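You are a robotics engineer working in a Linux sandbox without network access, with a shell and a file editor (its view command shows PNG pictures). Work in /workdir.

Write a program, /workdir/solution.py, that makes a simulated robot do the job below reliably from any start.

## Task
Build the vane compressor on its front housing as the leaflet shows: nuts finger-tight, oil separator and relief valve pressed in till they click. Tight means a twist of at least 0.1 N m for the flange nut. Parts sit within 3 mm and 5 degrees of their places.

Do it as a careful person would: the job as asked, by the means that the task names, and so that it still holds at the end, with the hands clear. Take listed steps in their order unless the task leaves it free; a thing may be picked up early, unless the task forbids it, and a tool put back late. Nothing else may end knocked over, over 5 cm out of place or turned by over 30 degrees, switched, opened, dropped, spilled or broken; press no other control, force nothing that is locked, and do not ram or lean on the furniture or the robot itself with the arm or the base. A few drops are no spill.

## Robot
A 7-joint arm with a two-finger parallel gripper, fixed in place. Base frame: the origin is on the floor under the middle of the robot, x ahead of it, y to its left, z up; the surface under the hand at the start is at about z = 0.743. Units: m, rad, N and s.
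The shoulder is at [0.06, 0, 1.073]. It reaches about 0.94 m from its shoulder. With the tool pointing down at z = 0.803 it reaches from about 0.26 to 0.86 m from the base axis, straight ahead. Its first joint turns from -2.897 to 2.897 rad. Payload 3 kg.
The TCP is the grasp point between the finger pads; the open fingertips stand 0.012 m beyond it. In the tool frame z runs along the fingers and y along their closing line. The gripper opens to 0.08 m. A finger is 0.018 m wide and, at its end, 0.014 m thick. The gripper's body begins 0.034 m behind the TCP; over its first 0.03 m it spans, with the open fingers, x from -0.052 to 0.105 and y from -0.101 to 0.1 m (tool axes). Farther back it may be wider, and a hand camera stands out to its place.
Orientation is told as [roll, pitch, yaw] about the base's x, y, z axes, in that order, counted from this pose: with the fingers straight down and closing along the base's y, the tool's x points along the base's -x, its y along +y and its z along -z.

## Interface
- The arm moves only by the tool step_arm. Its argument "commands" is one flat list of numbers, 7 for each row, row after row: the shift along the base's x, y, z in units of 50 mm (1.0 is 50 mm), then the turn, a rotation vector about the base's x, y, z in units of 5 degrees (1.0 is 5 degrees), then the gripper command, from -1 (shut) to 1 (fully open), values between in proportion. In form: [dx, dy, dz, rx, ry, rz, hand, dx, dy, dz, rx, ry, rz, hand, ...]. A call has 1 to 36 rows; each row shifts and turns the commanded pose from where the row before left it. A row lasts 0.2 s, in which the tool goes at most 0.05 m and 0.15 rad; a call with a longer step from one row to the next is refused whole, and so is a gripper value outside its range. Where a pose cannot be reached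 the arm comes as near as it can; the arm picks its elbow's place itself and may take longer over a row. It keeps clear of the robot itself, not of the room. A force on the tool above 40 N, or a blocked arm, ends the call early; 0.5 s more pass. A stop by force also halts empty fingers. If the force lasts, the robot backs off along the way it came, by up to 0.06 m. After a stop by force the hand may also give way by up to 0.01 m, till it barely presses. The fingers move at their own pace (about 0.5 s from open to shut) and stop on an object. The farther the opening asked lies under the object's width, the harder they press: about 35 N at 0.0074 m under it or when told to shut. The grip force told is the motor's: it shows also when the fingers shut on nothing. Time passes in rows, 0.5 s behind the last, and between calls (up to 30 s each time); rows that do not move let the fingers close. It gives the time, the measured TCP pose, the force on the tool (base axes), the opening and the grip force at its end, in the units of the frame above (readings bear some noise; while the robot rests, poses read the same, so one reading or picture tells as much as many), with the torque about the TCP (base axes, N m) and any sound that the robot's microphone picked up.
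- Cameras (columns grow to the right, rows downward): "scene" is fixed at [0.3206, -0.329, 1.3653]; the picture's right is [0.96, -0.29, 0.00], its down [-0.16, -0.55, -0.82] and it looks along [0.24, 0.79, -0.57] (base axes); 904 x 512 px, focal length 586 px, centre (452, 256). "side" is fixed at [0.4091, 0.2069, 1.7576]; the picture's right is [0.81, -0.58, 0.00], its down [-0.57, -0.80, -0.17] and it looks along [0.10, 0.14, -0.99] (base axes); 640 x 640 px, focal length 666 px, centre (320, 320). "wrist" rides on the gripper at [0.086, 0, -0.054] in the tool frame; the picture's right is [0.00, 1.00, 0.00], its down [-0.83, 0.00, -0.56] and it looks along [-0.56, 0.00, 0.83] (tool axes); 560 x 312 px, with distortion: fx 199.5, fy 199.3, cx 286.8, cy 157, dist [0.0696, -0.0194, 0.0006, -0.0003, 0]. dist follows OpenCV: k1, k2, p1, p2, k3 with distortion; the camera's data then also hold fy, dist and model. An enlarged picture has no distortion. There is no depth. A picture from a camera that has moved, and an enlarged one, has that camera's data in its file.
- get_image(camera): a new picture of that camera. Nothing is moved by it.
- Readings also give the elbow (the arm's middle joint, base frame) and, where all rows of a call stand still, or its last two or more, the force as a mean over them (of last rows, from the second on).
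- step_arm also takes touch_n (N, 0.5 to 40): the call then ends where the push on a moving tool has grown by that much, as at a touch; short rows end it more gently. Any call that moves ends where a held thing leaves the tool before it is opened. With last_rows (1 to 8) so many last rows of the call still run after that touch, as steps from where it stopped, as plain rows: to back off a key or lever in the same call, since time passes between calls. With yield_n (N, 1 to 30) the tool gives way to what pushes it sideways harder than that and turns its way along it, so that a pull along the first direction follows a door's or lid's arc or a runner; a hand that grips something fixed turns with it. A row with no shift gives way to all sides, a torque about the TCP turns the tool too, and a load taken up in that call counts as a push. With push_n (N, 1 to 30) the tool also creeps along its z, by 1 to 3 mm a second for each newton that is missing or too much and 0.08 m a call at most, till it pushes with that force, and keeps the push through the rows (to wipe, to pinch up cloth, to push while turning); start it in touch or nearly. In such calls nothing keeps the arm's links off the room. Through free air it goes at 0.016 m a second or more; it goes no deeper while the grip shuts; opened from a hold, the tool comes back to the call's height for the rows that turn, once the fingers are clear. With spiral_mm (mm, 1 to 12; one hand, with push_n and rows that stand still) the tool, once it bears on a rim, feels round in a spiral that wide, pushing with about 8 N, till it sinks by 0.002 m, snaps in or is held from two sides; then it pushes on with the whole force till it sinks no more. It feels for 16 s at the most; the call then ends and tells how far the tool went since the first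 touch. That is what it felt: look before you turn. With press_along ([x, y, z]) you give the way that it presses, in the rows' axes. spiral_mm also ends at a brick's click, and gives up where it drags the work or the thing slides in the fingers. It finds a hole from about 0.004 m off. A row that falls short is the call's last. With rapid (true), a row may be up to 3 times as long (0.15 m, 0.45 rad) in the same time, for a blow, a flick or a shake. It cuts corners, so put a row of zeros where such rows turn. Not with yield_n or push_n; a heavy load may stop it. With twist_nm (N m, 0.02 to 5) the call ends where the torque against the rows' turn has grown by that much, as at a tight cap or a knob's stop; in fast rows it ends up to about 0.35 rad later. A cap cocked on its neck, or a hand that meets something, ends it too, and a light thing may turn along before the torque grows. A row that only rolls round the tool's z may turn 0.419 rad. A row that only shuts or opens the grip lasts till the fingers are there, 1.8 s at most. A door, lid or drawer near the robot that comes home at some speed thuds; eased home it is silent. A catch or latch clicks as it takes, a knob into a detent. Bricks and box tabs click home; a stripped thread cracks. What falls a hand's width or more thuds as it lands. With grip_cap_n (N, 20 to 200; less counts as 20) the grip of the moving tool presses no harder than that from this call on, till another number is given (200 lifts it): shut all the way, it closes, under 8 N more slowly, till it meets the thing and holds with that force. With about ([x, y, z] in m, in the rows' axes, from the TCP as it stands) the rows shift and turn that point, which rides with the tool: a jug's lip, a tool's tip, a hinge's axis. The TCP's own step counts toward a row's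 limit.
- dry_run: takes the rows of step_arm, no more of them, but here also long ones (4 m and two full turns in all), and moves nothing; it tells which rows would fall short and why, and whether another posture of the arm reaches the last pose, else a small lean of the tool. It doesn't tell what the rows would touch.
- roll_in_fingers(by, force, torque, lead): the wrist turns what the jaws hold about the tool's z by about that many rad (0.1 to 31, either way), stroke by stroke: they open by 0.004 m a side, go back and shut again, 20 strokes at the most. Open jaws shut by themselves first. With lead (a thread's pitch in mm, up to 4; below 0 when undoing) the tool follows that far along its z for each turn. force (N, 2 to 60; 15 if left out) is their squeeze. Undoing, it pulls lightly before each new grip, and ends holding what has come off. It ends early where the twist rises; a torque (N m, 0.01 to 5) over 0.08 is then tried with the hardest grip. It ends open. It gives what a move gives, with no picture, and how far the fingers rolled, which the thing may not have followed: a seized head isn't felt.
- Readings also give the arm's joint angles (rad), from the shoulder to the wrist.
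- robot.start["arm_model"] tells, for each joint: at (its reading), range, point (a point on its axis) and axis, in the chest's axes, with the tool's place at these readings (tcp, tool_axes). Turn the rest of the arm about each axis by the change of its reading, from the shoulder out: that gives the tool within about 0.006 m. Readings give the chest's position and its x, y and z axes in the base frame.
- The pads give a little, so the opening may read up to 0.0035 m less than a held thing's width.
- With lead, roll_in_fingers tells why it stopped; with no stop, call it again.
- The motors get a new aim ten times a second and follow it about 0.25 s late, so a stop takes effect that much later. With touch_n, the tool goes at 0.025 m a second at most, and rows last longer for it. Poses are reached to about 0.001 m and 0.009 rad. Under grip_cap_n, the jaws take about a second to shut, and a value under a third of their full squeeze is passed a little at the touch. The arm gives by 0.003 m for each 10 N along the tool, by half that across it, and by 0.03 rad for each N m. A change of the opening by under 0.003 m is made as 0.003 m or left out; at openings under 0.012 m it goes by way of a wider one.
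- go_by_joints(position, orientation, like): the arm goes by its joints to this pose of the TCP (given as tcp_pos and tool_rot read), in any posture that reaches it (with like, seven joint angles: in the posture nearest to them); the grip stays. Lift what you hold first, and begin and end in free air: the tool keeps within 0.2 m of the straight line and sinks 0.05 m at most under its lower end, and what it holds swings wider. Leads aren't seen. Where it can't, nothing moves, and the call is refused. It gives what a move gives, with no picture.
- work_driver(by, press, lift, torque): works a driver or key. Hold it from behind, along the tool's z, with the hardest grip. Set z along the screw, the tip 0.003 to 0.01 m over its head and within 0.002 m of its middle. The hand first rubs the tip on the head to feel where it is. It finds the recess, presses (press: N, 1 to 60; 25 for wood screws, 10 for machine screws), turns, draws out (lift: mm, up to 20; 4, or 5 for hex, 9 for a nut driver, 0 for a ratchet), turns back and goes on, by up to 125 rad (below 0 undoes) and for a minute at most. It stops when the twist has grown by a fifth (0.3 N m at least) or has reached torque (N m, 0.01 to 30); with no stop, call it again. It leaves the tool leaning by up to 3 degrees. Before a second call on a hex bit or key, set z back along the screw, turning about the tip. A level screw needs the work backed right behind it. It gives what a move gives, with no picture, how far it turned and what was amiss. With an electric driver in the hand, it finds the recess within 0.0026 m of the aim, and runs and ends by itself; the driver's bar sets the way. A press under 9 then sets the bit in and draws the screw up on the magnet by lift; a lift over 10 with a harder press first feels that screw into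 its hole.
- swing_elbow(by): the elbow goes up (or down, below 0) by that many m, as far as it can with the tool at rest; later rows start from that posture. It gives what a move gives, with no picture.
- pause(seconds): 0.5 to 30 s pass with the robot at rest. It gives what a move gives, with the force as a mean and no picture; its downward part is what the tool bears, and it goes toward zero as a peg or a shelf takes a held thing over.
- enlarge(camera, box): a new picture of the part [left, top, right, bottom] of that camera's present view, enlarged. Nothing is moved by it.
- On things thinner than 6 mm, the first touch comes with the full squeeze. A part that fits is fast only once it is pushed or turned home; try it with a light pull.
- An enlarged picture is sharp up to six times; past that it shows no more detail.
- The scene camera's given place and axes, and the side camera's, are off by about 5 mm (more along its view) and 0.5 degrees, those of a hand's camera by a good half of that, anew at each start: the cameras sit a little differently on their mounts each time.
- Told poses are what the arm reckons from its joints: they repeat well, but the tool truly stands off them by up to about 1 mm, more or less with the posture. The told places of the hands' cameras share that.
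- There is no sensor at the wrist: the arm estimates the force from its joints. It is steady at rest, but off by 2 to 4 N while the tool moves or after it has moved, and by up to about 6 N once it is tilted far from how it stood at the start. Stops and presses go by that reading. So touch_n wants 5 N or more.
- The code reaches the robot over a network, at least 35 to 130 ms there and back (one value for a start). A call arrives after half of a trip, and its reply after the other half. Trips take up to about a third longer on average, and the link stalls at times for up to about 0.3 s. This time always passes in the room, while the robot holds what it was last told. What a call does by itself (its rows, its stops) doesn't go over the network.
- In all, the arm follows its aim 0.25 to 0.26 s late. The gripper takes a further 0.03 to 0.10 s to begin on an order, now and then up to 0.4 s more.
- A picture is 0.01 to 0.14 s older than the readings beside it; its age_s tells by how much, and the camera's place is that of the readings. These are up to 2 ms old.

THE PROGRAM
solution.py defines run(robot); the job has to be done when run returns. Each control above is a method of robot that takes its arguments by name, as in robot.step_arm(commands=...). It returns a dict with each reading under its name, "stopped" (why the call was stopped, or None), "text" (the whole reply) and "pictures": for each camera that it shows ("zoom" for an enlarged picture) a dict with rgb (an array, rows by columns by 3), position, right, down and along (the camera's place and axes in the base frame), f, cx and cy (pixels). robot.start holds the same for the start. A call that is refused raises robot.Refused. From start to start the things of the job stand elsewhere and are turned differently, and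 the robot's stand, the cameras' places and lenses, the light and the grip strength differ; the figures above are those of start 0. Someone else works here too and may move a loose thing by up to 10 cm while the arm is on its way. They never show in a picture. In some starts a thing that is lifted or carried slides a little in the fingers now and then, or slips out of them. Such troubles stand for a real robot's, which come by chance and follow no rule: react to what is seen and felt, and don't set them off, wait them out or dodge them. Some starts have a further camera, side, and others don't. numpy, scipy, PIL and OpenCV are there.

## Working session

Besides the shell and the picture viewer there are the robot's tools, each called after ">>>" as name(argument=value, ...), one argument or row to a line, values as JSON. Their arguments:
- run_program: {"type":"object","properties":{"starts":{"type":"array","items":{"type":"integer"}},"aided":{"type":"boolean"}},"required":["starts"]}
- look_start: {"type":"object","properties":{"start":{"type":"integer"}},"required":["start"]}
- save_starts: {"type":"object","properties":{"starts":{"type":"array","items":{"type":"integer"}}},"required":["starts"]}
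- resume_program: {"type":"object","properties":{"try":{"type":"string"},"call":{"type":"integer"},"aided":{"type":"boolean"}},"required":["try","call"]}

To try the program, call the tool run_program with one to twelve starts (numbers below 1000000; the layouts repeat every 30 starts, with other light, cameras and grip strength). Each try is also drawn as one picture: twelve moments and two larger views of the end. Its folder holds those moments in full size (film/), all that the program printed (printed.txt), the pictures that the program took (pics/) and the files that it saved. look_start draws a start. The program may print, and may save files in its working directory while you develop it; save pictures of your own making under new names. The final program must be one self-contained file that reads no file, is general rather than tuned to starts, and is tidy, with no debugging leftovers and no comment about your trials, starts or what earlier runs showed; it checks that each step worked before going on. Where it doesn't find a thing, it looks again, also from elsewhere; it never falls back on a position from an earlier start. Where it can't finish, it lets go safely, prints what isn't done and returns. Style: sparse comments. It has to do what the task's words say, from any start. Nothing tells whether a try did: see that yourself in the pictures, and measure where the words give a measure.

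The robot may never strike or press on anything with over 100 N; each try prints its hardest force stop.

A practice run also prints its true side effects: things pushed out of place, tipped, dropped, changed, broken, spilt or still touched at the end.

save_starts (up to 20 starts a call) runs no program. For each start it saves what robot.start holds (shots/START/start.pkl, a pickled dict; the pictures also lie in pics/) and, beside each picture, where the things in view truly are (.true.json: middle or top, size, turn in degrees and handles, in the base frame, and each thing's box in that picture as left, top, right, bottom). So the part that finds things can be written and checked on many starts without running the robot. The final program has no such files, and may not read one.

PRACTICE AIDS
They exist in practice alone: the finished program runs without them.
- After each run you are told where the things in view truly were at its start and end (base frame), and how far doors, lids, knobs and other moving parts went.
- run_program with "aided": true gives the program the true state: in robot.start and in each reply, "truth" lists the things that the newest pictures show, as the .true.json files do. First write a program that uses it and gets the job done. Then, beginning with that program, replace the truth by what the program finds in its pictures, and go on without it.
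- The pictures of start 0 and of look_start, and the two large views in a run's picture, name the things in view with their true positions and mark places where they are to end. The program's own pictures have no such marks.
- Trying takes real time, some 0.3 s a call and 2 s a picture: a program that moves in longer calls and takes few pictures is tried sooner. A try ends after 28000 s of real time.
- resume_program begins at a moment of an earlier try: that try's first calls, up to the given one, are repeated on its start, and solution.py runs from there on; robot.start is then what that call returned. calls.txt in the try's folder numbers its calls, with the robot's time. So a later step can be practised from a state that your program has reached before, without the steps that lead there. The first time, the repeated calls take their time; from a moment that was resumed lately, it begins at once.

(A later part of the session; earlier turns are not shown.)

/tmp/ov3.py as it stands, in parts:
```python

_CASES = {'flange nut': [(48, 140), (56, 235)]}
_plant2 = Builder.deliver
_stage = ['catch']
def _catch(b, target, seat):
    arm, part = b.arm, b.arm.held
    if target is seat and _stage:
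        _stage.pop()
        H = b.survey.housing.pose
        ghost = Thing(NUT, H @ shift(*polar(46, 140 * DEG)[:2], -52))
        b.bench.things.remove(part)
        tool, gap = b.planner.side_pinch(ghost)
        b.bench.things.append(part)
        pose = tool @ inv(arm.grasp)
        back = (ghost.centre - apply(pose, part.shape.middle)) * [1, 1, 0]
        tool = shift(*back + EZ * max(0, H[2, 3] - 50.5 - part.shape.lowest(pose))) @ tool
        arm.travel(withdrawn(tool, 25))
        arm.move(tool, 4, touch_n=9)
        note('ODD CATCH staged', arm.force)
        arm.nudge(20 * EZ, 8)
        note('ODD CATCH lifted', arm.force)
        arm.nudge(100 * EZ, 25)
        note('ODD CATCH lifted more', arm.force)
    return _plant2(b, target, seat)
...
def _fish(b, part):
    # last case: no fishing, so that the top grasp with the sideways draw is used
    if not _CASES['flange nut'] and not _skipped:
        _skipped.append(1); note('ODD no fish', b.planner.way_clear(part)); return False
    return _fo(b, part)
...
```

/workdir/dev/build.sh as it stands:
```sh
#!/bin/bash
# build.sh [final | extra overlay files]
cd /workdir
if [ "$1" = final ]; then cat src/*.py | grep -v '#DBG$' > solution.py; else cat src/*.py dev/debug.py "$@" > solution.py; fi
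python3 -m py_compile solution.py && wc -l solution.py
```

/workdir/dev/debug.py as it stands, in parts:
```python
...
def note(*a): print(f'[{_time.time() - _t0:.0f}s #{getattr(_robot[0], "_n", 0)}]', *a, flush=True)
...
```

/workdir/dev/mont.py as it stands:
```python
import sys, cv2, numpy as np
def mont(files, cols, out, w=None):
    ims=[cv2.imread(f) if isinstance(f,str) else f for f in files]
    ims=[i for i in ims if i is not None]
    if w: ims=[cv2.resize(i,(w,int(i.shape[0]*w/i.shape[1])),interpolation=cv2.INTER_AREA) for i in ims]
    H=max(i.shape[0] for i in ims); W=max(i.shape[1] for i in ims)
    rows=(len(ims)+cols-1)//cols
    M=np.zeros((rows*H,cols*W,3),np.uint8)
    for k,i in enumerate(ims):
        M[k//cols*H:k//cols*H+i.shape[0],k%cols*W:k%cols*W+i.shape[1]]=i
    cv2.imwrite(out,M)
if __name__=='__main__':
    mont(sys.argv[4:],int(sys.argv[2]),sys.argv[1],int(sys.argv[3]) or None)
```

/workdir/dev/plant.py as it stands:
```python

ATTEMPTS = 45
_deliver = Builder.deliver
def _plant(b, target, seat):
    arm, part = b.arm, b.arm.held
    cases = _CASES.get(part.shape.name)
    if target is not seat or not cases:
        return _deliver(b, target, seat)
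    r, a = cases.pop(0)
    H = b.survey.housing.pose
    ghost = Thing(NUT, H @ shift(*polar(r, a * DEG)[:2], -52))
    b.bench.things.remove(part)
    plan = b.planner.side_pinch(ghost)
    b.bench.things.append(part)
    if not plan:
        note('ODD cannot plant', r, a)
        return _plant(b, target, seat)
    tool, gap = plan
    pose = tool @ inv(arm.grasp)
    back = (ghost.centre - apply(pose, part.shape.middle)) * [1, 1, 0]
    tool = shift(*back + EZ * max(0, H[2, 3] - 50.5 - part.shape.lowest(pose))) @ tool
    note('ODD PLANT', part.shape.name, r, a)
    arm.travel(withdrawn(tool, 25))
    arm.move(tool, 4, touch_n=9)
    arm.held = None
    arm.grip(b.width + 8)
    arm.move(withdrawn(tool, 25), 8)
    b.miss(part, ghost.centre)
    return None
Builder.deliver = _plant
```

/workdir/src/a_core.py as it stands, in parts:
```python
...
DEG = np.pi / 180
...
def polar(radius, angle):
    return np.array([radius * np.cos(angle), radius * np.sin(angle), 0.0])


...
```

```bash
cd /workdir; cat src/e_bench.py
```

```text
# ---------------------------------------------------------------- bench

AMPLE = 10.0


class Thing:
    """loose: still to be fitted; slack: still to be pressed or screwed home once it is on its seat."""

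    def __init__(self, shape, pose, loose=True):
        self.shape, self.pose, self.loose = shape, pose, loose
        self.slack = shape in (BEARING, NUT, VALVE, SEPARATOR)
        self.setbacks = 0

    @property
    def centre(self):
        return apply(self.pose, self.shape.middle)


def nearest_twin(shape, pose, like):
    """The pose that looks the same and is turned least from another."""
    pose = min((pose @ twin for twin in shape.twins()), key=lambda p: -np.trace(p[:3, :3].T @ like[:3, :3]))
    return pose if shape.fold else pose @ spin(between(pose, like) @ pose[:3, 2])


def spacing(a, pose_a, b, pose_b, limit=AMPLE):
    if norm(apply(pose_a, a.middle) - apply(pose_b, b.middle)) > a.radius + b.radius + limit:
        return limit
    relative = inv(pose_b) @ pose_a
    return a.nearest(apply(inv(relative), b.feelers), b.nearest(apply(relative, a.feelers), limit))


class Bench:
    """What is known to stand where."""

    def __init__(self):
        self.table = 743.0
        self.things = []
        self.clutter = np.zeros((0, 3))

    def add(self, shape, pose, loose=True):
        self.things.append(Thing(shape, pose, loose))
        self.explain_clutter(self.things[-1])
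        return self.things[-1]

    def explain_clutter(self, thing):
        feet = apply(inv(thing.pose), self.clutter * [1, 1, 0] + EZ * (self.table + 5))
        self.clutter = self.clutter[thing.shape.distance(feet) > 28]

    def loose(self, shape):
        return [t for t in self.things if t.shape is shape and t.loose]

    def others(self, *skip):
        return [(t.shape, t.pose) for t in self.things if t not in skip]

    def room(self, shape, pose, skip=(), limit=AMPLE):
        room = min(shape.lowest(pose) - self.table, limit)
        for other, where in self.others(*skip):
            if room > 0:
                room = spacing(shape, pose, other, where, room)
        return room

    def bears(self, shape, pose, skip=()):
        """Whether something lies under the middle of a part."""
        under = np.append(apply(pose, shape.middle)[:2], shape.lowest(pose) - 1.5)
        under = under + np.outer([-5, 5], pose[:3, 2] * [1, 1, 0])
        return under[0, 2] < self.table or any(
            other.nearest(apply(inv(where), under), 1) < 0 for other, where in self.others(*skip))

    def clutter_room(self, tool, gap):
        bodies = [(HAND, tool)] + fingers(tool, gap)
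        return min(shape.nearest(apply(inv(pose), self.clutter), 30) for shape, pose in bodies)

    def hand_room(self, tool, gap, skip=()):
        """Least free space round the hand; its body has to keep more than its fingers."""
        room = self.room(HAND, tool, skip, 1.5 * AMPLE) / 1.5
        for shape, pose in fingers(tool, gap):
            if room > 0:
                room = self.room(shape, pose, skip, room)
        if room > 0 and tool[2, 2] > -0.97:
            room = self.room(FOREARM, forearm(tool), skip, room + 10) - 10
        return room

    def routes(self, start, goal, gap, held=None, grasp=None):
        """Free paths over everything on the table, as the poses of the way up and those of the rest."""
        def lowest(tool):
            bodies = [(HAND, tool)] + fingers(tool, gap) + ([(held.shape, tool @ inv(grasp))] if held else [])
            return min(shape.lowest(pose) for shape, pose in bodies)

        def room(tool):
            space = self.hand_room(tool, gap, [held])
            return self.room(held.shape, tool @ inv(grasp), [held], space) if held else space

        far = norm(goal[:2, 3] - start[:2, 3]) > 60
        hang = max(p[2, 3] - lowest(p) for p in [start] + glide(start, goal, 200, 0.3))
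        base = max(start[2, 3], goal[2, 3], self.table + hang + (150 if held else 135) if far else 0)
        need = min(AMPLE, room(goal), max(room(start), 3)) - 1.5
        most = max(1, strain(start), strain(goal)) + 0.1
        step = 30 if held else 45
        for rise, pull in [(0, 0), (25, 0), (50, 0), (25, 70), (90, 0), (70, 140), (150, 70)]:
            corners = [placed(p, [*p[:2, 3], base + rise]) for p in (start, goal)]
            if pull:
                corners[1:1] = [shift(*polar(-pull, heading(p[:3, 3]))) @ p for p in corners]
            legs = [(a, b) for a, b in zip([start] + corners, corners + [goal]) if not np.allclose(a, b, atol=1e-3)]
            checked = [p for a, b in legs if a is not start for p in glide(a, b, 22, 0.2, False)]
            if all(strain(p) < most and room(p) > need for p in checked):
                yield ([p for a, b in legs if a is start for p in glide(a, b, step)],
                       [p for a, b in legs if a is not start for p in glide(a, b, step)] + [goal])

    def viewpoints(self, point, distance, yaw, skip=()):
        """Tool poses that show a point to the wrist camera, those near a wanted yaw first."""
        outward = -polar(1, heading(point - SHOULDER) + np.pi / 2)
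        target = apply(WRIST_CAMERA, distance * unit(np.array([0, -0.25, 1])))
        options = []
        for swerve, lean, back in itertools.product(np.arange(-6, 6) * 30 * DEG, (0, 0.15, 0.3, 0.5), (0, 40, 90)):
            tool = tool_pose(point, yaw + swerve, outward * lean) @ shift(*-target - back * EZ)
            if strain(tool) < 0.9:
                options.append((abs(swerve) + 2 * lean + back / 60, tool))
        for _, tool in sorted(options, key=lambda o: o[0]):
            if (self.hand_room(tool, 80) > 9 and self.clutter_room(tool, 80) > 20
                    and self.in_sight(point, tool, skip)):
                yield tool

    def in_sight(self, point, tool, skip=()):
        eye = apply(tool, WRIST_CAMERA[:3, 3])
        spot = (point + 12 * unit(eye - point))[None]
        return not any(shape.hides(apply(inv(pose), spot), apply(inv(pose), eye))[0]
                       for shape, pose in self.others(*skip))
```

```bash
cd /workdir/dev; python3 resume.py 034_start66 15 16; python3 - <<'EOF'
s = open('/tmp/ov3.py').read()
s = s.replace("[(48, 140), (56, 235)]", "[(62, 235)]").replace("polar(46, 140 * DEG)", "polar(50, 235 * DEG)")
s = s.replace("        _stage.pop()\n", "").replace("        note('ODD CATCH staged'", "        _stage.pop()\n        note('ODD CATCH staged'")
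s = s.replace("if not _CASES['flange nut'] and not _skipped:", "if not _CASES['flange nut'] and not _skipped:")
open('/tmp/ov3.py','w').write(s)
EOF
./build.sh /tmp/ov.py dev/plant.py /tmp/ov3.py
```

```text
[]
2412 solution.py
```

>>> resume_program(
  try="034_start66",
  call=515,
)

```text
start 66: the program ran to its end; ended at 1162 s after 107 calls; force stops 1, the hardest at 42 N; side effects: none; picture: runs/054_start66/film.png
truly, at the start (base frame, m): needle bearing middle [0.505, 0.083, 0.749], turned -80.0 degrees; needle bearing middle [0.781, -0.015, 0.749], turned -75.0 degrees; oval cylinder middle [0.511, 0.186, 0.761], turned -13.0 degrees; slotted rotor middle [0.403, -0.055, 0.793], turned 126.0 degrees; vane middle [0.526, -0.154, 0.766], turned -19.0 degrees; vane middle [0.517, -0.178, 0.766], turned -19.0 degrees; vane middle [0.509, -0.203, 0.766], turned -19.0 degrees; vane middle [0.5, -0.227, 0.766], turned -19.0 degrees; vane middle [0.492, -0.252, 0.766], turned -19.0 degrees; valve sleeve middle [0.705, -0.269, 0.761], turned 148.0 degrees; valve sleeve middle [0.617, -0.105, 0.761], turned 134.0 degrees; end plate middle [0.684, 0.106, 0.754], turned -103.0 degrees; flange nut middle [0.494, -0.033, 0.75], turned -86.0 degrees; flange nut middle [0.592, 0.08, 0.75], turned 28.0 degrees; flange nut middle [0.56, 0.005, 0.75], turned -82.0 degrees; flange nut middle [0.564, -0.106, 0.75], turned -134.0 degrees
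truly, at the end (base frame, m): needle bearing middle [0.659, -0.035, 0.861], turned -79.0 degrees; oval cylinder middle [0.658, -0.034, 0.823], turned -103.0 degrees; slotted rotor middle [0.659, -0.034, 0.817], turned 115.0 degrees; end plate middle [0.658, -0.035, 0.856], turned -103.0 degrees; flange nut middle [0.696, -0.019, 0.866], turned -54.0 degrees; flange nut middle [0.64, 0.002, 0.866], turned 65.0 degrees; flange nut middle [0.685, -0.065, 0.866], turned -55.0 degrees; flange nut middle [0.625, -0.059, 0.866], turned -59.0 degrees; oil separator middle [0.6, -0.282, 0.773], turned -109.0 degrees; relief valve middle [0.541, -0.261, 0.77], turned -109.0 degrees; vane rack middle [0.577, -0.227, 0.763], turned -109.0 degrees
```

```bash
cd /workdir; grep -v "^ *<" runs/054_start66/printed.txt | grep -E "ODD|^[A-Za-z]|plan |gripped|heard" | cut -c1-220 | head -70
```

```text
[1s #1] plan 0.53 Seat True part (91.5,-74.7,-62.0) yaw 147.2 tilt 0.0 grasp (0.0,0.0,19.5) yaw 0.0 tilt 0.0 27.5 lean 0 strain 0
[8s #7]   gripped 12.4 41.2 [ 0.4  0.2 -0.3]
[26s #12] ODD CATCH staged [1.6 2.5 1. ]
[28s #13] ODD CATCH lifted [  2.7   4.5 -18.4]
[30s #14] ODD FORCE stopped in row 3: the force on the tool passed its limit at 42 N (the readings a
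stopped in row 3: the force on the tool passed its limit at 42 N (the readings are from after the stop); the commanded pose is now the measured one
[34s #15] ODD PLANT flange nut 62 235
[34s #15] ODD work_free [ 2.6  1.4 -2. ] [614.   13.  784.1] True
[44s #16] ODD work_free end [ 0.5  5.4 -2.2] [614.   15.1 834.6] False 12.4
[109s #31] plan 2.93 Spot False part (-37.9,-53.2,-52.0) yaw 171.6 tilt 0.0 grasp (-8.1,0.0,22.2) yaw 0.0 tilt 30.0 27.5 lean 30 strain 0
[125s #41]   gripped 12.0 40.9 [-1.3  0.8 -0.3]
[156s #57] ODD unwinding [2.477, 0.892, -2.335, 2.548, 0.609, 1.353, -0.496]
[166s #62] plan 0.48 Seat True part (-125.3,-189.3,-62.0) yaw 132.6 tilt 0.0 grasp (0.0,0.0,19.5) yaw 0.0 tilt 0.0 27.5 lean 0 strain 0
[172s #68]   gripped 12.4 40.8 [-0.5  1.4 -1. ]
The compressor is built.
[282s #108] ODD peak MB 343 cpu 40
```

```bash
cd /workdir; dev/build.sh final; grep -n -E "DBG|note\(|show\(|checkpoint|desc\(|open\(|truth|pickle" solution.py; awk 'length>120' solution.py | wc -l; python3 -m pyflakes solution.py 2>&1 | head; python3 - <<'EOF'
import ast, re, collections
src = open('/workdir/solution.py').read()
t = ast.parse(src)
names = [n.name for n in ast.walk(t) if isinstance(n, (ast.FunctionDef, ast.ClassDef))]
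for n in t.body:
    if isinstance(n, ast.Assign):
        for x in ast.walk(n.targets[0]):
            if isinstance(x, ast.Name): names.append(x.id)
    if isinstance(n, (ast.Import, ast.ImportFrom)):
        names += [a.asname or a.name for a in n.names]
for n in names:
    if len(re.findall(r'\b' + n + r'\b', src)) < 2: print('unused', n)
EOF
grep -n "#" solution.py | cut -c1-160; cp solution.py dev/final_055.py; rm -rf dev/src_055; cp -r src dev/src_055; ls runs | sed 's/.*start//' | sort -n | uniq | tr '\n' ' '
```

```text
2233 solution.py
0
python3.13: No module named pyflakes
unused run
93:# ---------------------------------------------------------------- shapes
360:# ---------------------------------------------------------------- vision
455:        # Steel looks grey only where it mirrors the ceiling.
676:    # The paint alone does not tell one end from the other.
698:# ---------------------------------------------------------------- arm
973:# ---------------------------------------------------------------- bench
1102:# ---------------------------------------------------------------- survey
1106:# Sides from which the housing is measured: swerve, lean and distance.
1112:# Ways in which a part can lie, each with the number of headings that look alike.
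1240:        # Each sighting is off by the same shift in the camera's own axes.
1306:        # A part may seem to cut a little into what it leans on; less is allowed where it is easily mistaken.
1453:# ---------------------------------------------------------------- grasps
1575:            # A vane on its edge is let go at a slant, so that it tips over flat.
1719:# ---------------------------------------------------------------- job
1721:# Each step: part, host, place in the host's frame, mouth, depths and guide (see Seat).
1766:                # Each nut slackens the earlier ones a little, so all get a second turn.
1874:            # One behind the housing goes first, before the compressor grows in front of it.
1953:        # The flange of an upturned nut hides which way its flats face.
2159:        # A black vane in its black slot is easier to feel than to see.
0 1 2 3 4 5 6 7 8 9 10 11 12 13 14 15 16 17 18 19 20 21 22 23 24 25 26 27 28 29 31 32 33 34 35 36 37 38 39 40 41 42 43 44 66 80 81 132 247 365 408 514 643 731 
```

>>> run_program(
  starts=[900,931,962,993],
)

```text
start 900: the program ran to its end; ended at 1185 s after 721 calls; force stops 0; side effects: none; picture: runs/055_start900/film.png
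truly, at the start (base frame, m): needle bearing middle [0.473, 0.645, 0.751], turned -123.0 degrees; needle bearing middle [0.284, 0.574, 0.751], turned 128.0 degrees; oval cylinder middle [0.39, 0.524, 0.763], turned -12.0 degrees; slotted rotor middle [0.495, 0.078, 0.795], turned 137.0 degrees; vane middle [0.633, 0.214, 0.768], turned 34.0 degrees; vane middle [0.648, 0.192, 0.768], turned 34.0 degrees; vane middle [0.663, 0.171, 0.768], turned 34.0 degrees; vane middle [0.678, 0.149, 0.768], turned 34.0 degrees; vane middle [0.692, 0.128, 0.768], turned 34.0 degrees; valve sleeve middle [0.668, 0.41, 0.763], turned -136.0 degrees; valve sleeve middle [0.513, 0.473, 0.763], turned -20.0 degrees; end plate middle [0.543, 0.583, 0.756], turned 30.0 degrees; flange nut middle [0.464, 0.441, 0.752], turned -71.0 degrees; flange nut middle [0.459, 0.258, 0.752], turned -54.0 degrees; flange nut middle [0.415, 0.365, 0.752], turned -56.0 degrees; flange nut middle [0.563, 0.258, 0.752], turned 143.0 degrees
truly, at the end (base frame, m): needle bearing middle [0.566, 0.386, 0.798], turned 54.0 degrees; needle bearing middle [0.566, 0.386, 0.864], turned 133.0 degrees; oval cylinder middle [0.566, 0.385, 0.825], turned -58.0 degrees; slotted rotor middle [0.566, 0.386, 0.819], turned 158.0 degrees; vane middle [0.562, 0.368, 0.825], turned -129.0 degrees; vane middle [0.548, 0.384, 0.825], turned 158.0 degrees; vane middle [0.559, 0.403, 0.825], turned 87.0 degrees; vane middle [0.581, 0.376, 0.825], turned -57.0 degrees; vane middle [0.58, 0.398, 0.825], turned 14.0 degrees; valve sleeve middle [0.532, 0.364, 0.825], turned -165.0 degrees; valve sleeve middle [0.599, 0.407, 0.825], turned 26.0 degrees; end plate middle [0.566, 0.386, 0.858], turned -57.0 degrees; flange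 nut middle [0.527, 0.398, 0.868], turned -10.0 degrees; flange nut middle [0.581, 0.424, 0.868], turned -71.0 degrees; flange nut middle [0.56, 0.345, 0.868], turned -70.0 degrees; flange nut middle [0.607, 0.384, 0.868], turned 109.0 degrees
The compressor is built.

start 931: the program ran to its end; ended at 1185 s after 703 calls; force stops 1, the hardest at 40 N; side effects: none; picture: runs/055_start931/film.png
truly, at the start (base frame, m): needle bearing middle [0.83, 0.036, 0.74], turned 88.0 degrees; needle bearing middle [0.543, 0.042, 0.74], turned -103.0 degrees; oval cylinder middle [0.603, 0.139, 0.752], turned 85.0 degrees; slotted rotor middle [0.365, -0.196, 0.784], turned 38.0 degrees; vane middle [0.487, -0.318, 0.757], turned -12.0 degrees; vane middle [0.481, -0.343, 0.757], turned -12.0 degrees; vane middle [0.476, -0.369, 0.757], turned -12.0 degrees; vane middle [0.47, -0.394, 0.757], turned -12.0 degrees; vane middle [0.465, -0.42, 0.757], turned -12.0 degrees; valve sleeve middle [0.561, -0.489, 0.752], turned -2.0 degrees; valve sleeve middle [0.588, 0.012, 0.752], turned 16.0 degrees; end plate middle [0.729, -0.027, 0.745], turned -106.0 degrees; flange nut middle [0.584, -0.058, 0.741], turned -146.0 degrees; flange nut middle [0.492, -0.098, 0.741], turned -97.0 degrees; flange nut middle [0.471, -0.152, 0.741], turned -126.0 degrees; flange nut middle [0.478, -0.2, 0.741], turned -64.0 degrees
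truly, at the end (base frame, m): needle bearing middle [0.61, -0.185, 0.786], turned 85.0 degrees; needle bearing middle [0.61, -0.185, 0.852], turned -100.0 degrees; oval cylinder middle [0.609, -0.185, 0.814], turned -102.0 degrees; slotted rotor middle [0.61, -0.185, 0.808], turned 47.0 degrees; vane middle [0.628, -0.185, 0.814], turned -24.0 degrees; vane middle [0.616, -0.202, 0.814], turned -97.0 degrees; vane middle [0.596, -0.196, 0.814], turned -169.0 degrees; vane middle [0.595, -0.175, 0.814], turned 119.0 degrees; vane middle [0.615, -0.168, 0.814], turned 47.0 degrees; valve sleeve middle [0.648, -0.193, 0.814], turned -3.0 degrees; valve sleeve middle [0.571, -0.177, 0.814], turned -6.0 degrees; end plate middle [0.61, -0.185, 0.847], turned -102.0 degrees; flange nut middle [0.577, -0.21, 0.857], turned -54.0 degrees; flange nut middle [0.59, -0.149, 0.857], turned -56.0 degrees; flange nut middle [0.638, -0.215, 0.857], turned -118.0 degrees; flange nut middle [0.647, -0.169, 0.857], turned -57.0 degrees
stopped in row 6: the force on the tool passed its limit at 40 N (the readings are from after the stop); the commanded pose is now the measured one
the flange nut slipped out of the fingers
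The compressor is built.

start 962: the program ran to its end; ended at 1440 s after 874 calls; force stops 0; side effects: none; picture: runs/055_start962/film.png
truly, at the start (base frame, m): needle bearing middle [0.884, 0.278, 0.756], turned 59.0 degrees; needle bearing middle [0.821, 0.216, 0.756], turned 18.0 degrees; oval cylinder middle [0.47, 0.019, 0.768], turned -65.0 degrees; slotted rotor middle [0.521, -0.122, 0.8], turned 171.0 degrees; vane middle [0.628, -0.187, 0.773], turned 3.0 degrees; vane middle [0.629, -0.213, 0.773], turned 3.0 degrees; vane middle [0.63, -0.239, 0.773], turned 3.0 degrees; vane middle [0.632, -0.265, 0.773], turned 3.0 degrees; vane middle [0.633, -0.291, 0.773], turned 3.0 degrees; valve sleeve middle [0.707, -0.356, 0.768], turned 127.0 degrees; valve sleeve middle [0.516, -0.238, 0.768], turned -52.0 degrees; end plate middle [0.74, 0.164, 0.761], turned -175.0 degrees; flange nut middle [0.562, 0.094, 0.757], turned -106.0 degrees; flange nut middle [0.567, 0.03, 0.757], turned -79.0 degrees; flange nut middle [0.597, -0.016, 0.757], turned -58.0 degrees; flange nut middle [0.592, -0.11, 0.757], turned -110.0 degrees
truly, at the end (base frame, m): needle bearing middle [0.704, -0.024, 0.869], turned 17.0 degrees; needle bearing middle [0.704, -0.023, 0.802], turned -175.0 degrees; oval cylinder middle [0.704, -0.024, 0.83], turned -88.0 degrees; slotted rotor middle [0.704, -0.024, 0.824], turned -152.0 degrees; vane middle [0.721, -0.018, 0.83], turned 172.0 degrees; vane middle [0.694, -0.038, 0.83], turned -152.0 degrees; vane middle [0.687, -0.018, 0.83], turned 137.0 degrees; vane middle [0.704, -0.005, 0.83], turned 65.0 degrees; vane middle [0.715, -0.038, 0.83], turned -80.0 degrees; valve sleeve middle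 [0.665, -0.026, 0.83], turned -52.0 degrees; valve sleeve middle [0.744, -0.022, 0.83], turned -76.0 degrees; end plate middle [0.704, -0.024, 0.863], turned -88.0 degrees; flange nut middle [0.738, -0.045, 0.873], turned -168.0 degrees; flange nut middle [0.676, 0.007, 0.873], turned -46.0 degrees; flange nut middle [0.736, 0.002, 0.873], turned -49.0 degrees; flange nut middle [0.679, -0.056, 0.873], turned 14.0 degrees
the vane slipped out of the fingers
the flange nut slipped out of the fingers
The compressor is built.

start 993: the program ran to its end; ended at 1581 s after 671 calls; force stops 0; side effects: none; picture: runs/055_start993/film.png
truly, at the start (base frame, m): needle bearing middle [0.229, 0.768, 0.757], turned -158.0 degrees; needle bearing middle [0.298, 0.801, 0.757], turned -61.0 degrees; oval cylinder middle [0.287, 0.478, 0.77], turned 24.0 degrees; slotted rotor middle [0.591, 0.602, 0.802], turned 34.0 degrees; vane middle [0.548, 0.438, 0.774], turned 49.0 degrees; vane middle [0.568, 0.421, 0.774], turned 49.0 degrees; vane middle [0.588, 0.404, 0.774], turned 49.0 degrees; vane middle [0.607, 0.387, 0.774], turned 49.0 degrees; vane middle [0.627, 0.37, 0.774], turned 49.0 degrees; valve sleeve middle [0.425, 0.412, 0.769], turned 112.0 degrees; valve sleeve middle [0.729, 0.377, 0.769], turned -80.0 degrees; end plate middle [0.391, 0.744, 0.763], turned -49.0 degrees; flange nut middle [0.362, 0.653, 0.759], turned -122.0 degrees; flange nut middle [0.356, 0.578, 0.759], turned -36.0 degrees; flange nut middle [0.427, 0.489, 0.759], turned -23.0 degrees; flange nut middle [0.398, 0.546, 0.759], turned 39.0 degrees
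truly, at the end (base frame, m): needle bearing middle [0.497, 0.616, 0.804], turned 82.0 degrees; needle bearing middle [0.303, 0.882, 0.757], turned -65.0 degrees; oval cylinder middle [0.496, 0.616, 0.832], turned -41.0 degrees; slotted rotor middle [0.496, 0.616, 0.826], turned 35.0 degrees; vane middle [0.505, 0.632, 0.831], turned 35.0 degrees; vane middle [0.514, 0.613, 0.831], turned -37.0 degrees; vane middle [0.499, 0.598, 0.831], turned -109.0 degrees; vane middle [0.48, 0.608, 0.831], turned 180.0 degrees; vane middle [0.484, 0.629, 0.831], turned 109.0 degrees; valve sleeve middle [0.522, 0.646, 0.831], turned -116.0 degrees; valve sleeve middle [0.47, 0.586, 0.831], turned 104.0 degrees; end plate middle [0.497, 0.615, 0.865], turned -40.0 degrees; flange nut middle [0.362, 0.653, 0.759], turned -122.0 degrees; flange nut middle [0.356, 0.578, 0.759], turned -36.0 degrees; flange nut middle [0.427, 0.489, 0.759], turned -23.0 degrees; flange nut middle [0.398, 0.546, 0.759], turned 39.0 degrees
the needle bearing is no longer where it was
the needle bearing lay where the fingers cannot take it
the needle bearing lay where the fingers cannot take it
the needle bearing lay where the fingers cannot take it
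the needle bearing lay where the fingers cannot take it
the needle bearing lay where the fingers cannot take it
the needle bearing lay where the fingers cannot take it
the needle bearing lay where the fingers cannot take it
the needle bearing lay where the fingers cannot take it
the needle bearing lay where the fingers cannot take it
the needle bearing lay where the fingers cannot take it
the needle bearing lay where the fingers cannot take it
the needle bearing lay where the fingers cannot take it
the needle bearing lay where the fingers cannot take it
the needle bearing lay where the fingers cannot take it
the needle bearing lay where the fingers cannot take it
the needle bearing lay where the fingers cannot take it
the needle bearing lay where the fingers cannot take it
the needle bearing lay where the fingers cannot take it
the needle bearing lay where the fingers cannot take it
the needle bearing lay where the fingers cannot take it
the needle bearing lay where the fingers cannot take it
the needle bearing lay where the fingers cannot take it
the needle bearing lay where the fingers cannot take it
the needle bearing lay where the fingers cannot take it
the needle bearing lay where the fingers cannot take it
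the needle bearing lay where the fingers cannot take it
the needle bearing lay where the fingers cannot take it
the needle bearing lay where the fingers cannot take it
the needle bearing lay where the fingers cannot take it
the needle bearing lay where the fingers cannot take it
the needle bearing lay where the fingers cannot take it
Stopped: the needle bearing could not be fitted
Not fitted: needle bearing, flange nut, flange nut, flange nut, flange nut, relief valve, oil separator
```

```bash
cd /workdir; ls runs/055_start993 runs/055_start993/film; cd dev; PYTHONPATH=.:$PYTHONPATH python3 mont.py /tmp/m2.png 4 420 $(for r in 055_start900 055_start931 055_start962; do ls ../runs/$r/pics/*.png | tail -1; done)
```

```text
runs/055_start993:
calls.txt
film
film.png
pics
printed.txt
solution.py

runs/055_start993/film:
00_0s.png
01_42s.png
02_104s.png
03_179s.png
04_247s.png
05_344s.png
06_533s.png
07_744s.png
08_930s.png
09_1124s.png
10_1396s.png
11_1581s.png
```

View /workdir/runs/055_start993/film.png

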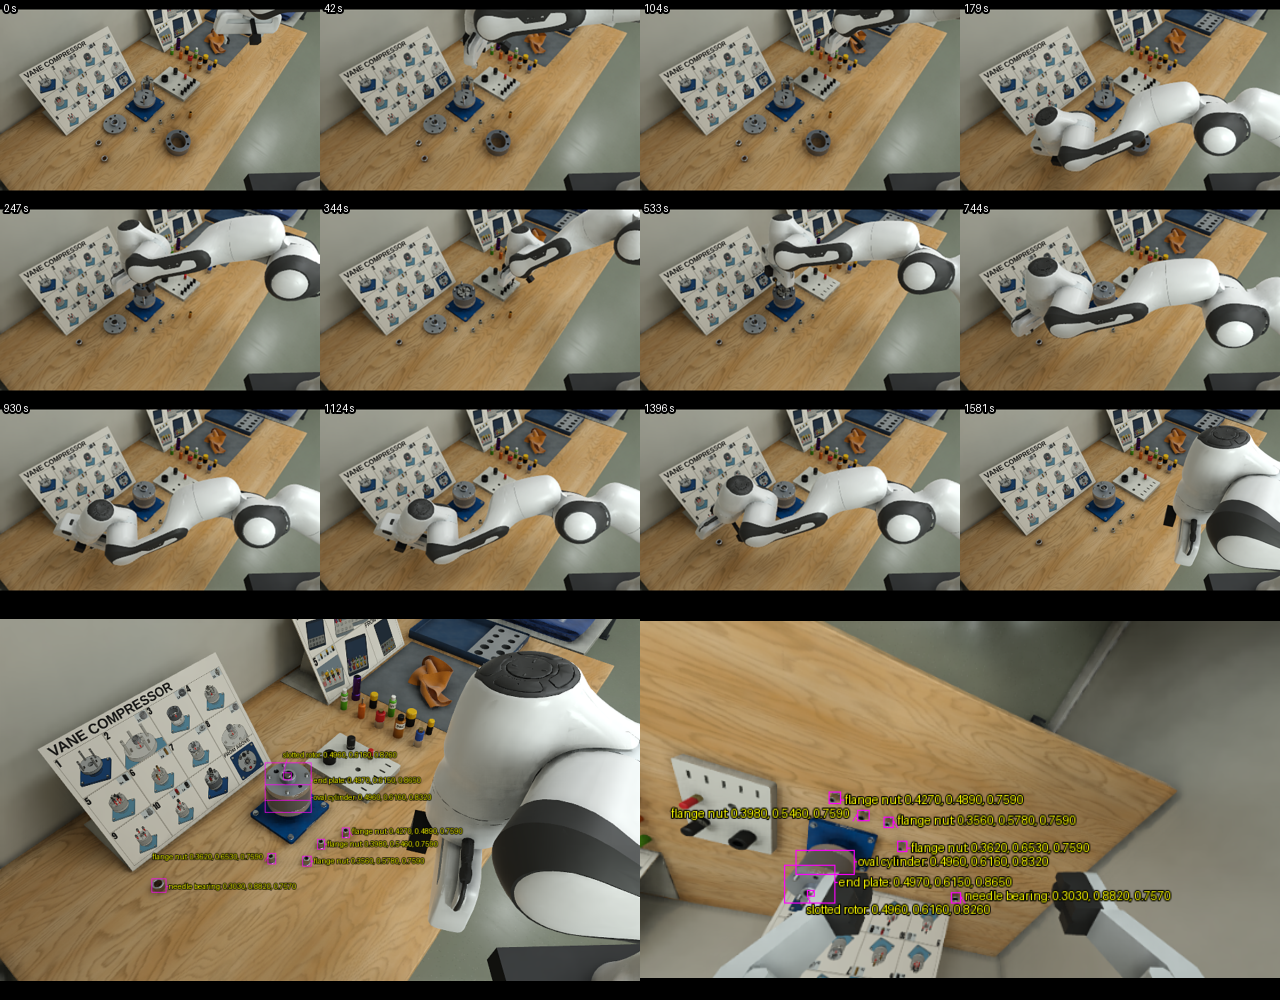

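View /tmp/m2.png

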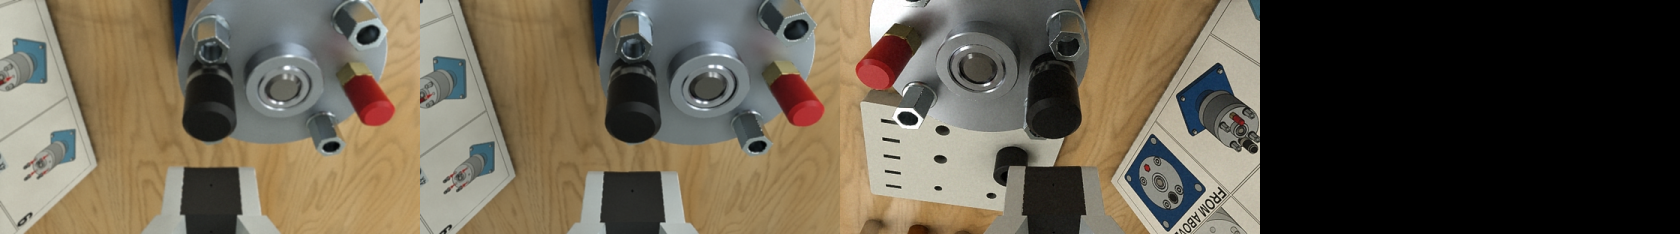

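```bash
cd /workdir; awk '$2>690' runs/055_start993/calls.txt | head -90 | awk '{printf "%s:%s:%s  ", $1,$2,$4}'; echo; awk '$2>140 && $2<250' runs/055_start993/calls.txt | awk '{printf "%s:%s:%s  ", $1,$2,$4}'; echo; cat dev/t50.py; cat dev/t51.py; cat dev/t10.py | head -40; cat dev/piclist.py
```

```text
419:706.2:dry_run  420:712.0:step_arm  421:712.0:enlarge  422:712.8:dry_run  423:715.1:step_arm  424:715.2:enlarge  425:715.6:dry_run  426:721.0:step_arm  427:721.1:enlarge  428:738.2:dry_run  429:744.0:step_arm  430:744.0:enlarge  431:744.9:dry_run  432:747.2:step_arm  433:747.3:enlarge  434:747.8:dry_run  435:753.1:step_arm  436:753.9:step_arm  437:753.9:enlarge  438:771.0:dry_run  439:776.7:step_arm  440:776.8:enlarge  441:777.6:dry_run  442:780.0:step_arm  443:780.0:enlarge  444:780.5:dry_run  445:785.9:step_arm  446:786.0:enlarge  447:803.4:dry_run  448:809.1:step_arm  449:809.2:enlarge  450:809.9:dry_run  451:812.3:step_arm  452:812.3:enlarge  453:812.8:dry_run  454:818.2:step_arm  455:818.3:enlarge  456:835.1:dry_run  457:840.9:step_arm  458:840.9:enlarge  459:841.7:dry_run  460:844.0:step_arm  461:844.1:enlarge  462:844.5:dry_run  463:849.9:step_arm  464:850.0:enlarge  465:866.6:dry_run  466:872.4:step_arm  467:872.5:enlarge  468:873.1:dry_run  469:875.5:step_arm  470:875.6:enlarge  471:876.0:dry_run  472:881.4:step_arm  473:881.5:enlarge  474:898.2:dry_run  475:903.9:step_arm  476:904.0:enlarge  477:904.7:dry_run  478:907.0:step_arm  479:907.1:enlarge  480:907.6:dry_run  481:913.0:step_arm  482:913.0:enlarge  483:929.8:dry_run  484:935.5:step_arm  485:935.6:enlarge  486:936.3:dry_run  487:938.8:step_arm  488:939.5:step_arm  489:939.6:enlarge  490:940.1:dry_run  491:945.5:step_arm  492:945.5:enlarge  493:962.6:dry_run  494:968.3:step_arm  495:968.4:enlarge  496:969.0:dry_run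  497:971.4:step_arm  498:971.5:enlarge  499:972.0:dry_run  500:977.4:step_arm  501:977.4:enlarge  502:994.0:dry_run  503:999.8:step_arm  504:999.8:enlarge  505:1000.5:dry_run  506:1002.8:step_arm  507:1002.9:enlarge  508:1003.4:dry_run  
89:140.8:dry_run  90:143.4:step_arm  91:143.4:enlarge  92:144.1:dry_run  93:149.4:step_arm  94:149.5:enlarge  95:170.4:dry_run  96:170.4:dry_run  97:170.5:dry_run  98:171.9:step_arm  99:175.0:step_arm  100:175.1:enlarge  101:176.0:step_arm  102:177.5:step_arm  103:178.5:step_arm  104:179.4:step_arm  105:181.0:step_arm  106:181.2:dry_run  107:188.2:step_arm  108:188.2:enlarge  109:189.6:step_arm  110:190.5:step_arm  111:191.5:step_arm  112:192.4:step_arm  113:193.4:step_arm  114:194.3:step_arm  115:196.1:step_arm  116:197.3:step_arm  117:198.4:step_arm  118:199.6:step_arm  119:200.7:step_arm  120:201.9:step_arm  121:203.1:step_arm  122:204.4:step_arm  123:205.7:step_arm  124:207.2:step_arm  125:207.3:enlarge  126:209.1:step_arm  127:210.4:step_arm  128:211.6:step_arm  129:212.8:step_arm  130:213.9:step_arm  131:215.1:step_arm  132:216.2:step_arm  133:217.4:step_arm  134:218.6:step_arm  135:219.7:step_arm  136:220.9:step_arm  137:222.7:step_arm  138:224.2:step_arm  139:224.3:enlarge  140:225.8:step_arm  141:229.7:step_arm  142:229.8:enlarge  143:231.7:step_arm  144:233.6:step_arm  145:234.6:step_arm  146:235.5:step_arm  147:237.1:step_arm  148:242.1:step_arm  149:242.2:enlarge  150:243.9:step_arm  151:244.0:enlarge  152:245.1:step_arm  153:246.1:step_arm  154:247.0:step_arm  
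from lib import *
import time
class FakeArm:
    def reaches(self,t): return True
    def fails_at(self,t): return False
def state(xy=(634,76),yaw=-83,T=743.7,nuts=3):
    H=shift(*xy,T+62)@spin(yaw*DEG); pl=H@shift(z=40)
    b=Bench(); b.table=T; a=FakeArm(); a.aim=tool_pose(np.array([*xy,T+200]),heading(xy)); s=Survey(a,b)
    s.housing=b.add(HOUSING,H,False); b.add(CYLINDER,H,False); b.add(PLATE,pl,False); b.add(BEARING,pl@shift(z=10),False); b.add(ROTOR,H@shift(z=-38),False)
    for k in (0,2,1,3)[:nuts]: b.add(NUT,pl@shift(*STUDS[k][:2],14),False)
    s.leaflet=b.add(LEAFLET,H@shift(0,200,-62),False); s.tray=b.add(TRAY,H@shift(230,-30,-62)@spin(np.pi/2),False)
    B=Builder.__new__(Builder); B.bench,B.arm,B.survey,B.planner=b,a,s,Planner(a,b); B.detours=0
    return B,H
if __name__=='__main__':
    B,H=state(); b=B.bench
    part=b.add(NUT,shift(663,115,b.table+10)@spin(-65*DEG))
    print('local',apply(inv(H),part.centre))
    # any collision-free pinch at all?
    res=[]
    for g in grasps(NUT):
        for tw in NUT.twins():
          for extra in (0,15,30,-15):
            t=part.pose@tw@spin(extra*DEG)@g.pose
            if -t[2,2]>0.05:
                r=b.hand_room(t,g.width+5,[part])
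                if r>0: res.append((round(np.degrees(np.arccos(-t[2,2]))),round(heading(-t[:3,2])/DEG),round(strain(t),2),round(r,1),round(b.hand_room(shift(z=25)@t,g.width+5,[part]),1),extra))
    for r in sorted(set(res))[:40]: print(*r)
    t0=time.time(); print([w.round() for w in itertools.islice(B.ways_out(part),12)],time.time()-t0)
from t50 import *
from multiprocessing import Pool
def case(c):
    name,r,a,lying=c; shape=globals()[name]
    B,H=state(); b=B.bench
    p=apply(H,polar(r,a*DEG)); loc=polar(r,a*DEG)
    z=b.table+(10 if abs(loc[0])<69 and abs(loc[1])<64 else 0)
    s=spin(heading(p-H[:3,3])+lying*DEG)@turn(EY*np.pi/2) if lying is not None else np.eye(4)
    pose=shift(*(p-apply(s,shape.middle))[:2],z-shape.lowest(s))@s
    if b.room(shape,shift(z=1.5)@pose)<0.3: return '.'
    part=b.add(shape,pose)
    rest=Spot(shape,B.free_spot(part),100*DEG)
    if B.planner.plan(part,rest): return 'G'
    for way in itertools.islice(B.ways_out(part),6):
        for stroke in (way,way/2,way/4):
            if norm(stroke)>10 and B.planner.drag(part,stroke): return 'd'
    return 'X'
if __name__=='__main__':
    R=(42,52,60,68,80); A=range(0,360,45)
    with Pool(4) as P:
        for name,lying in (('NUT',None),('NUT',90)):
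            res=P.map(case,[(name,r,a+10,lying) for r in R for a in A],1)
            print(name,lying); 
            for i,r in enumerate(R): print(r,' '.join(res[i*8:i*8+8]),flush=True)
from lib import *
SH={s.name:s for s in list(globals().values()) if isinstance(s,Shape)}
class FA:
    aim=tool_pose([400,0,1100],0); held=None
    def fails_at(s,t): return False
    def reaches(s,t): return True
def mk(n):
    th,cl,T=pickle.load(open(f'/tmp/bench{n}.pkl','rb'))
    B=Builder.__new__(Builder); b=B.bench=Bench(); b.table=T; b.clutter=cl
    for nm,p,l in th: b.add(SH[nm],p,l)
    B.arm=FA(); B.survey=Survey(B.arm,b); B.survey.housing=b.things[0]; B.survey.tray=b.things[2]; B.survey.leaflet=b.things[1]; B.planner=Planner(B.arm,b)
    return B
def ck(run,done):
    c=pickle.load(open(glob.glob(f'/workdir/runs/{run}*/ck{done:02d}.pkl')[0],'rb'))
    B=Builder.__new__(Builder); b=B.bench=Bench(); b.table=c['table']; b.clutter=np.array(c['clutter'],float).reshape(-1,3)
    for nm,p,l,sb in c['things']: b.things.append(Thing(SH[nm],np.array(p),l))
    B.last_seen={}; B.detours=0; B.arm=FA(); B.arm.aim=np.array(c['aim']); B.survey=Survey(B.arm,b); B.survey.housing=b.things[0]; B.survey.tray=b.things[2]; B.survey.leaflet=b.things[1]; B.planner=Planner(B.arm,b)
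    fitted={t.shape:t for t in b.things if not t.loose}
    def seat(k):
        shape,host,local,mouth,depths,guide=STEPS[k]
        return Seat(shape,fitted[host],local,mouth,depths,fitted[guide])
    return B,seat
def pl(B,part,seat):
    t=time.time()
    try: plan=B.choose_plan(seat); part=plan.part
    except Setback: return part,f'{part.shape.name.split()[-1][:3]} FAIL {time.time()-t:.0f}s'
    c,tool,gap=B.planner.release_pose(part,plan.grasp.pose,plan.grasp.width,plan.seat)
    return part,f"{part.shape.name.split()[-1][:3]}{'' if plan.seat is seat else '*'+type(plan.seat).__name__} c{plan.cost:.1f} p{tilt(plan.grasp.pose@DOWN)/DEG:.0f} l{tilt(plan.tool@DOWN)/DEG:.0f}/{tilt(tool@DOWN)/DEG:.0f} d{plan.seat.depth(tool@inv(plan.grasp.pose)):.0f} {time.time()-t:.0f}s"
if __name__=='__main__':
  for n in map(int,sys.argv[1:]):
    B=mk(n); fitted={HOUSING:B.survey.housing}; out=[]
    for shape,host,local,mouth,depths,guide in STEPS:
        seat=Seat(shape,fitted[host],local,mouth,depths,fitted[guide])
        if not B.bench.loose(shape): continue
        part,o=pl(B,B.bench.loose(shape)[0],seat); out.append(o)
        part.pose=seat.pose; part.loose=False; fitted[shape]=part
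    print(n,' | '.join(out),flush=True)
import glob, sys, json
run, a, b = sys.argv[1], float(sys.argv[2]), float(sys.argv[3])
d = glob.glob(f'/workdir/runs/{run}*')[0]
calls=[l.split() for l in open(f'{d}/calls.txt')]
enl=[c for c in calls if c[3] in('enlarge','get_image')]
pics=sorted(glob.glob(f'{d}/pics/*.png'), key=lambda p: int(p.split('/')[-1].split('_')[0]))
m={c[0]:p for c,p in zip(enl[::-1],pics[::-1])}
last=0; out=[]
for c in calls:
    t=float(c[1])
    if a<=t<=b: out.append(f"\n#{c[0]} t{t} PIC {m[c[0]].split('/')[-1][:-9]};" if c[0] in m else f"{'' if c[3]=='step_arm' else c[3]}{t-last:.1f}{' '.join(c[4:])}")
    last=t
print(' '.join(out))
```

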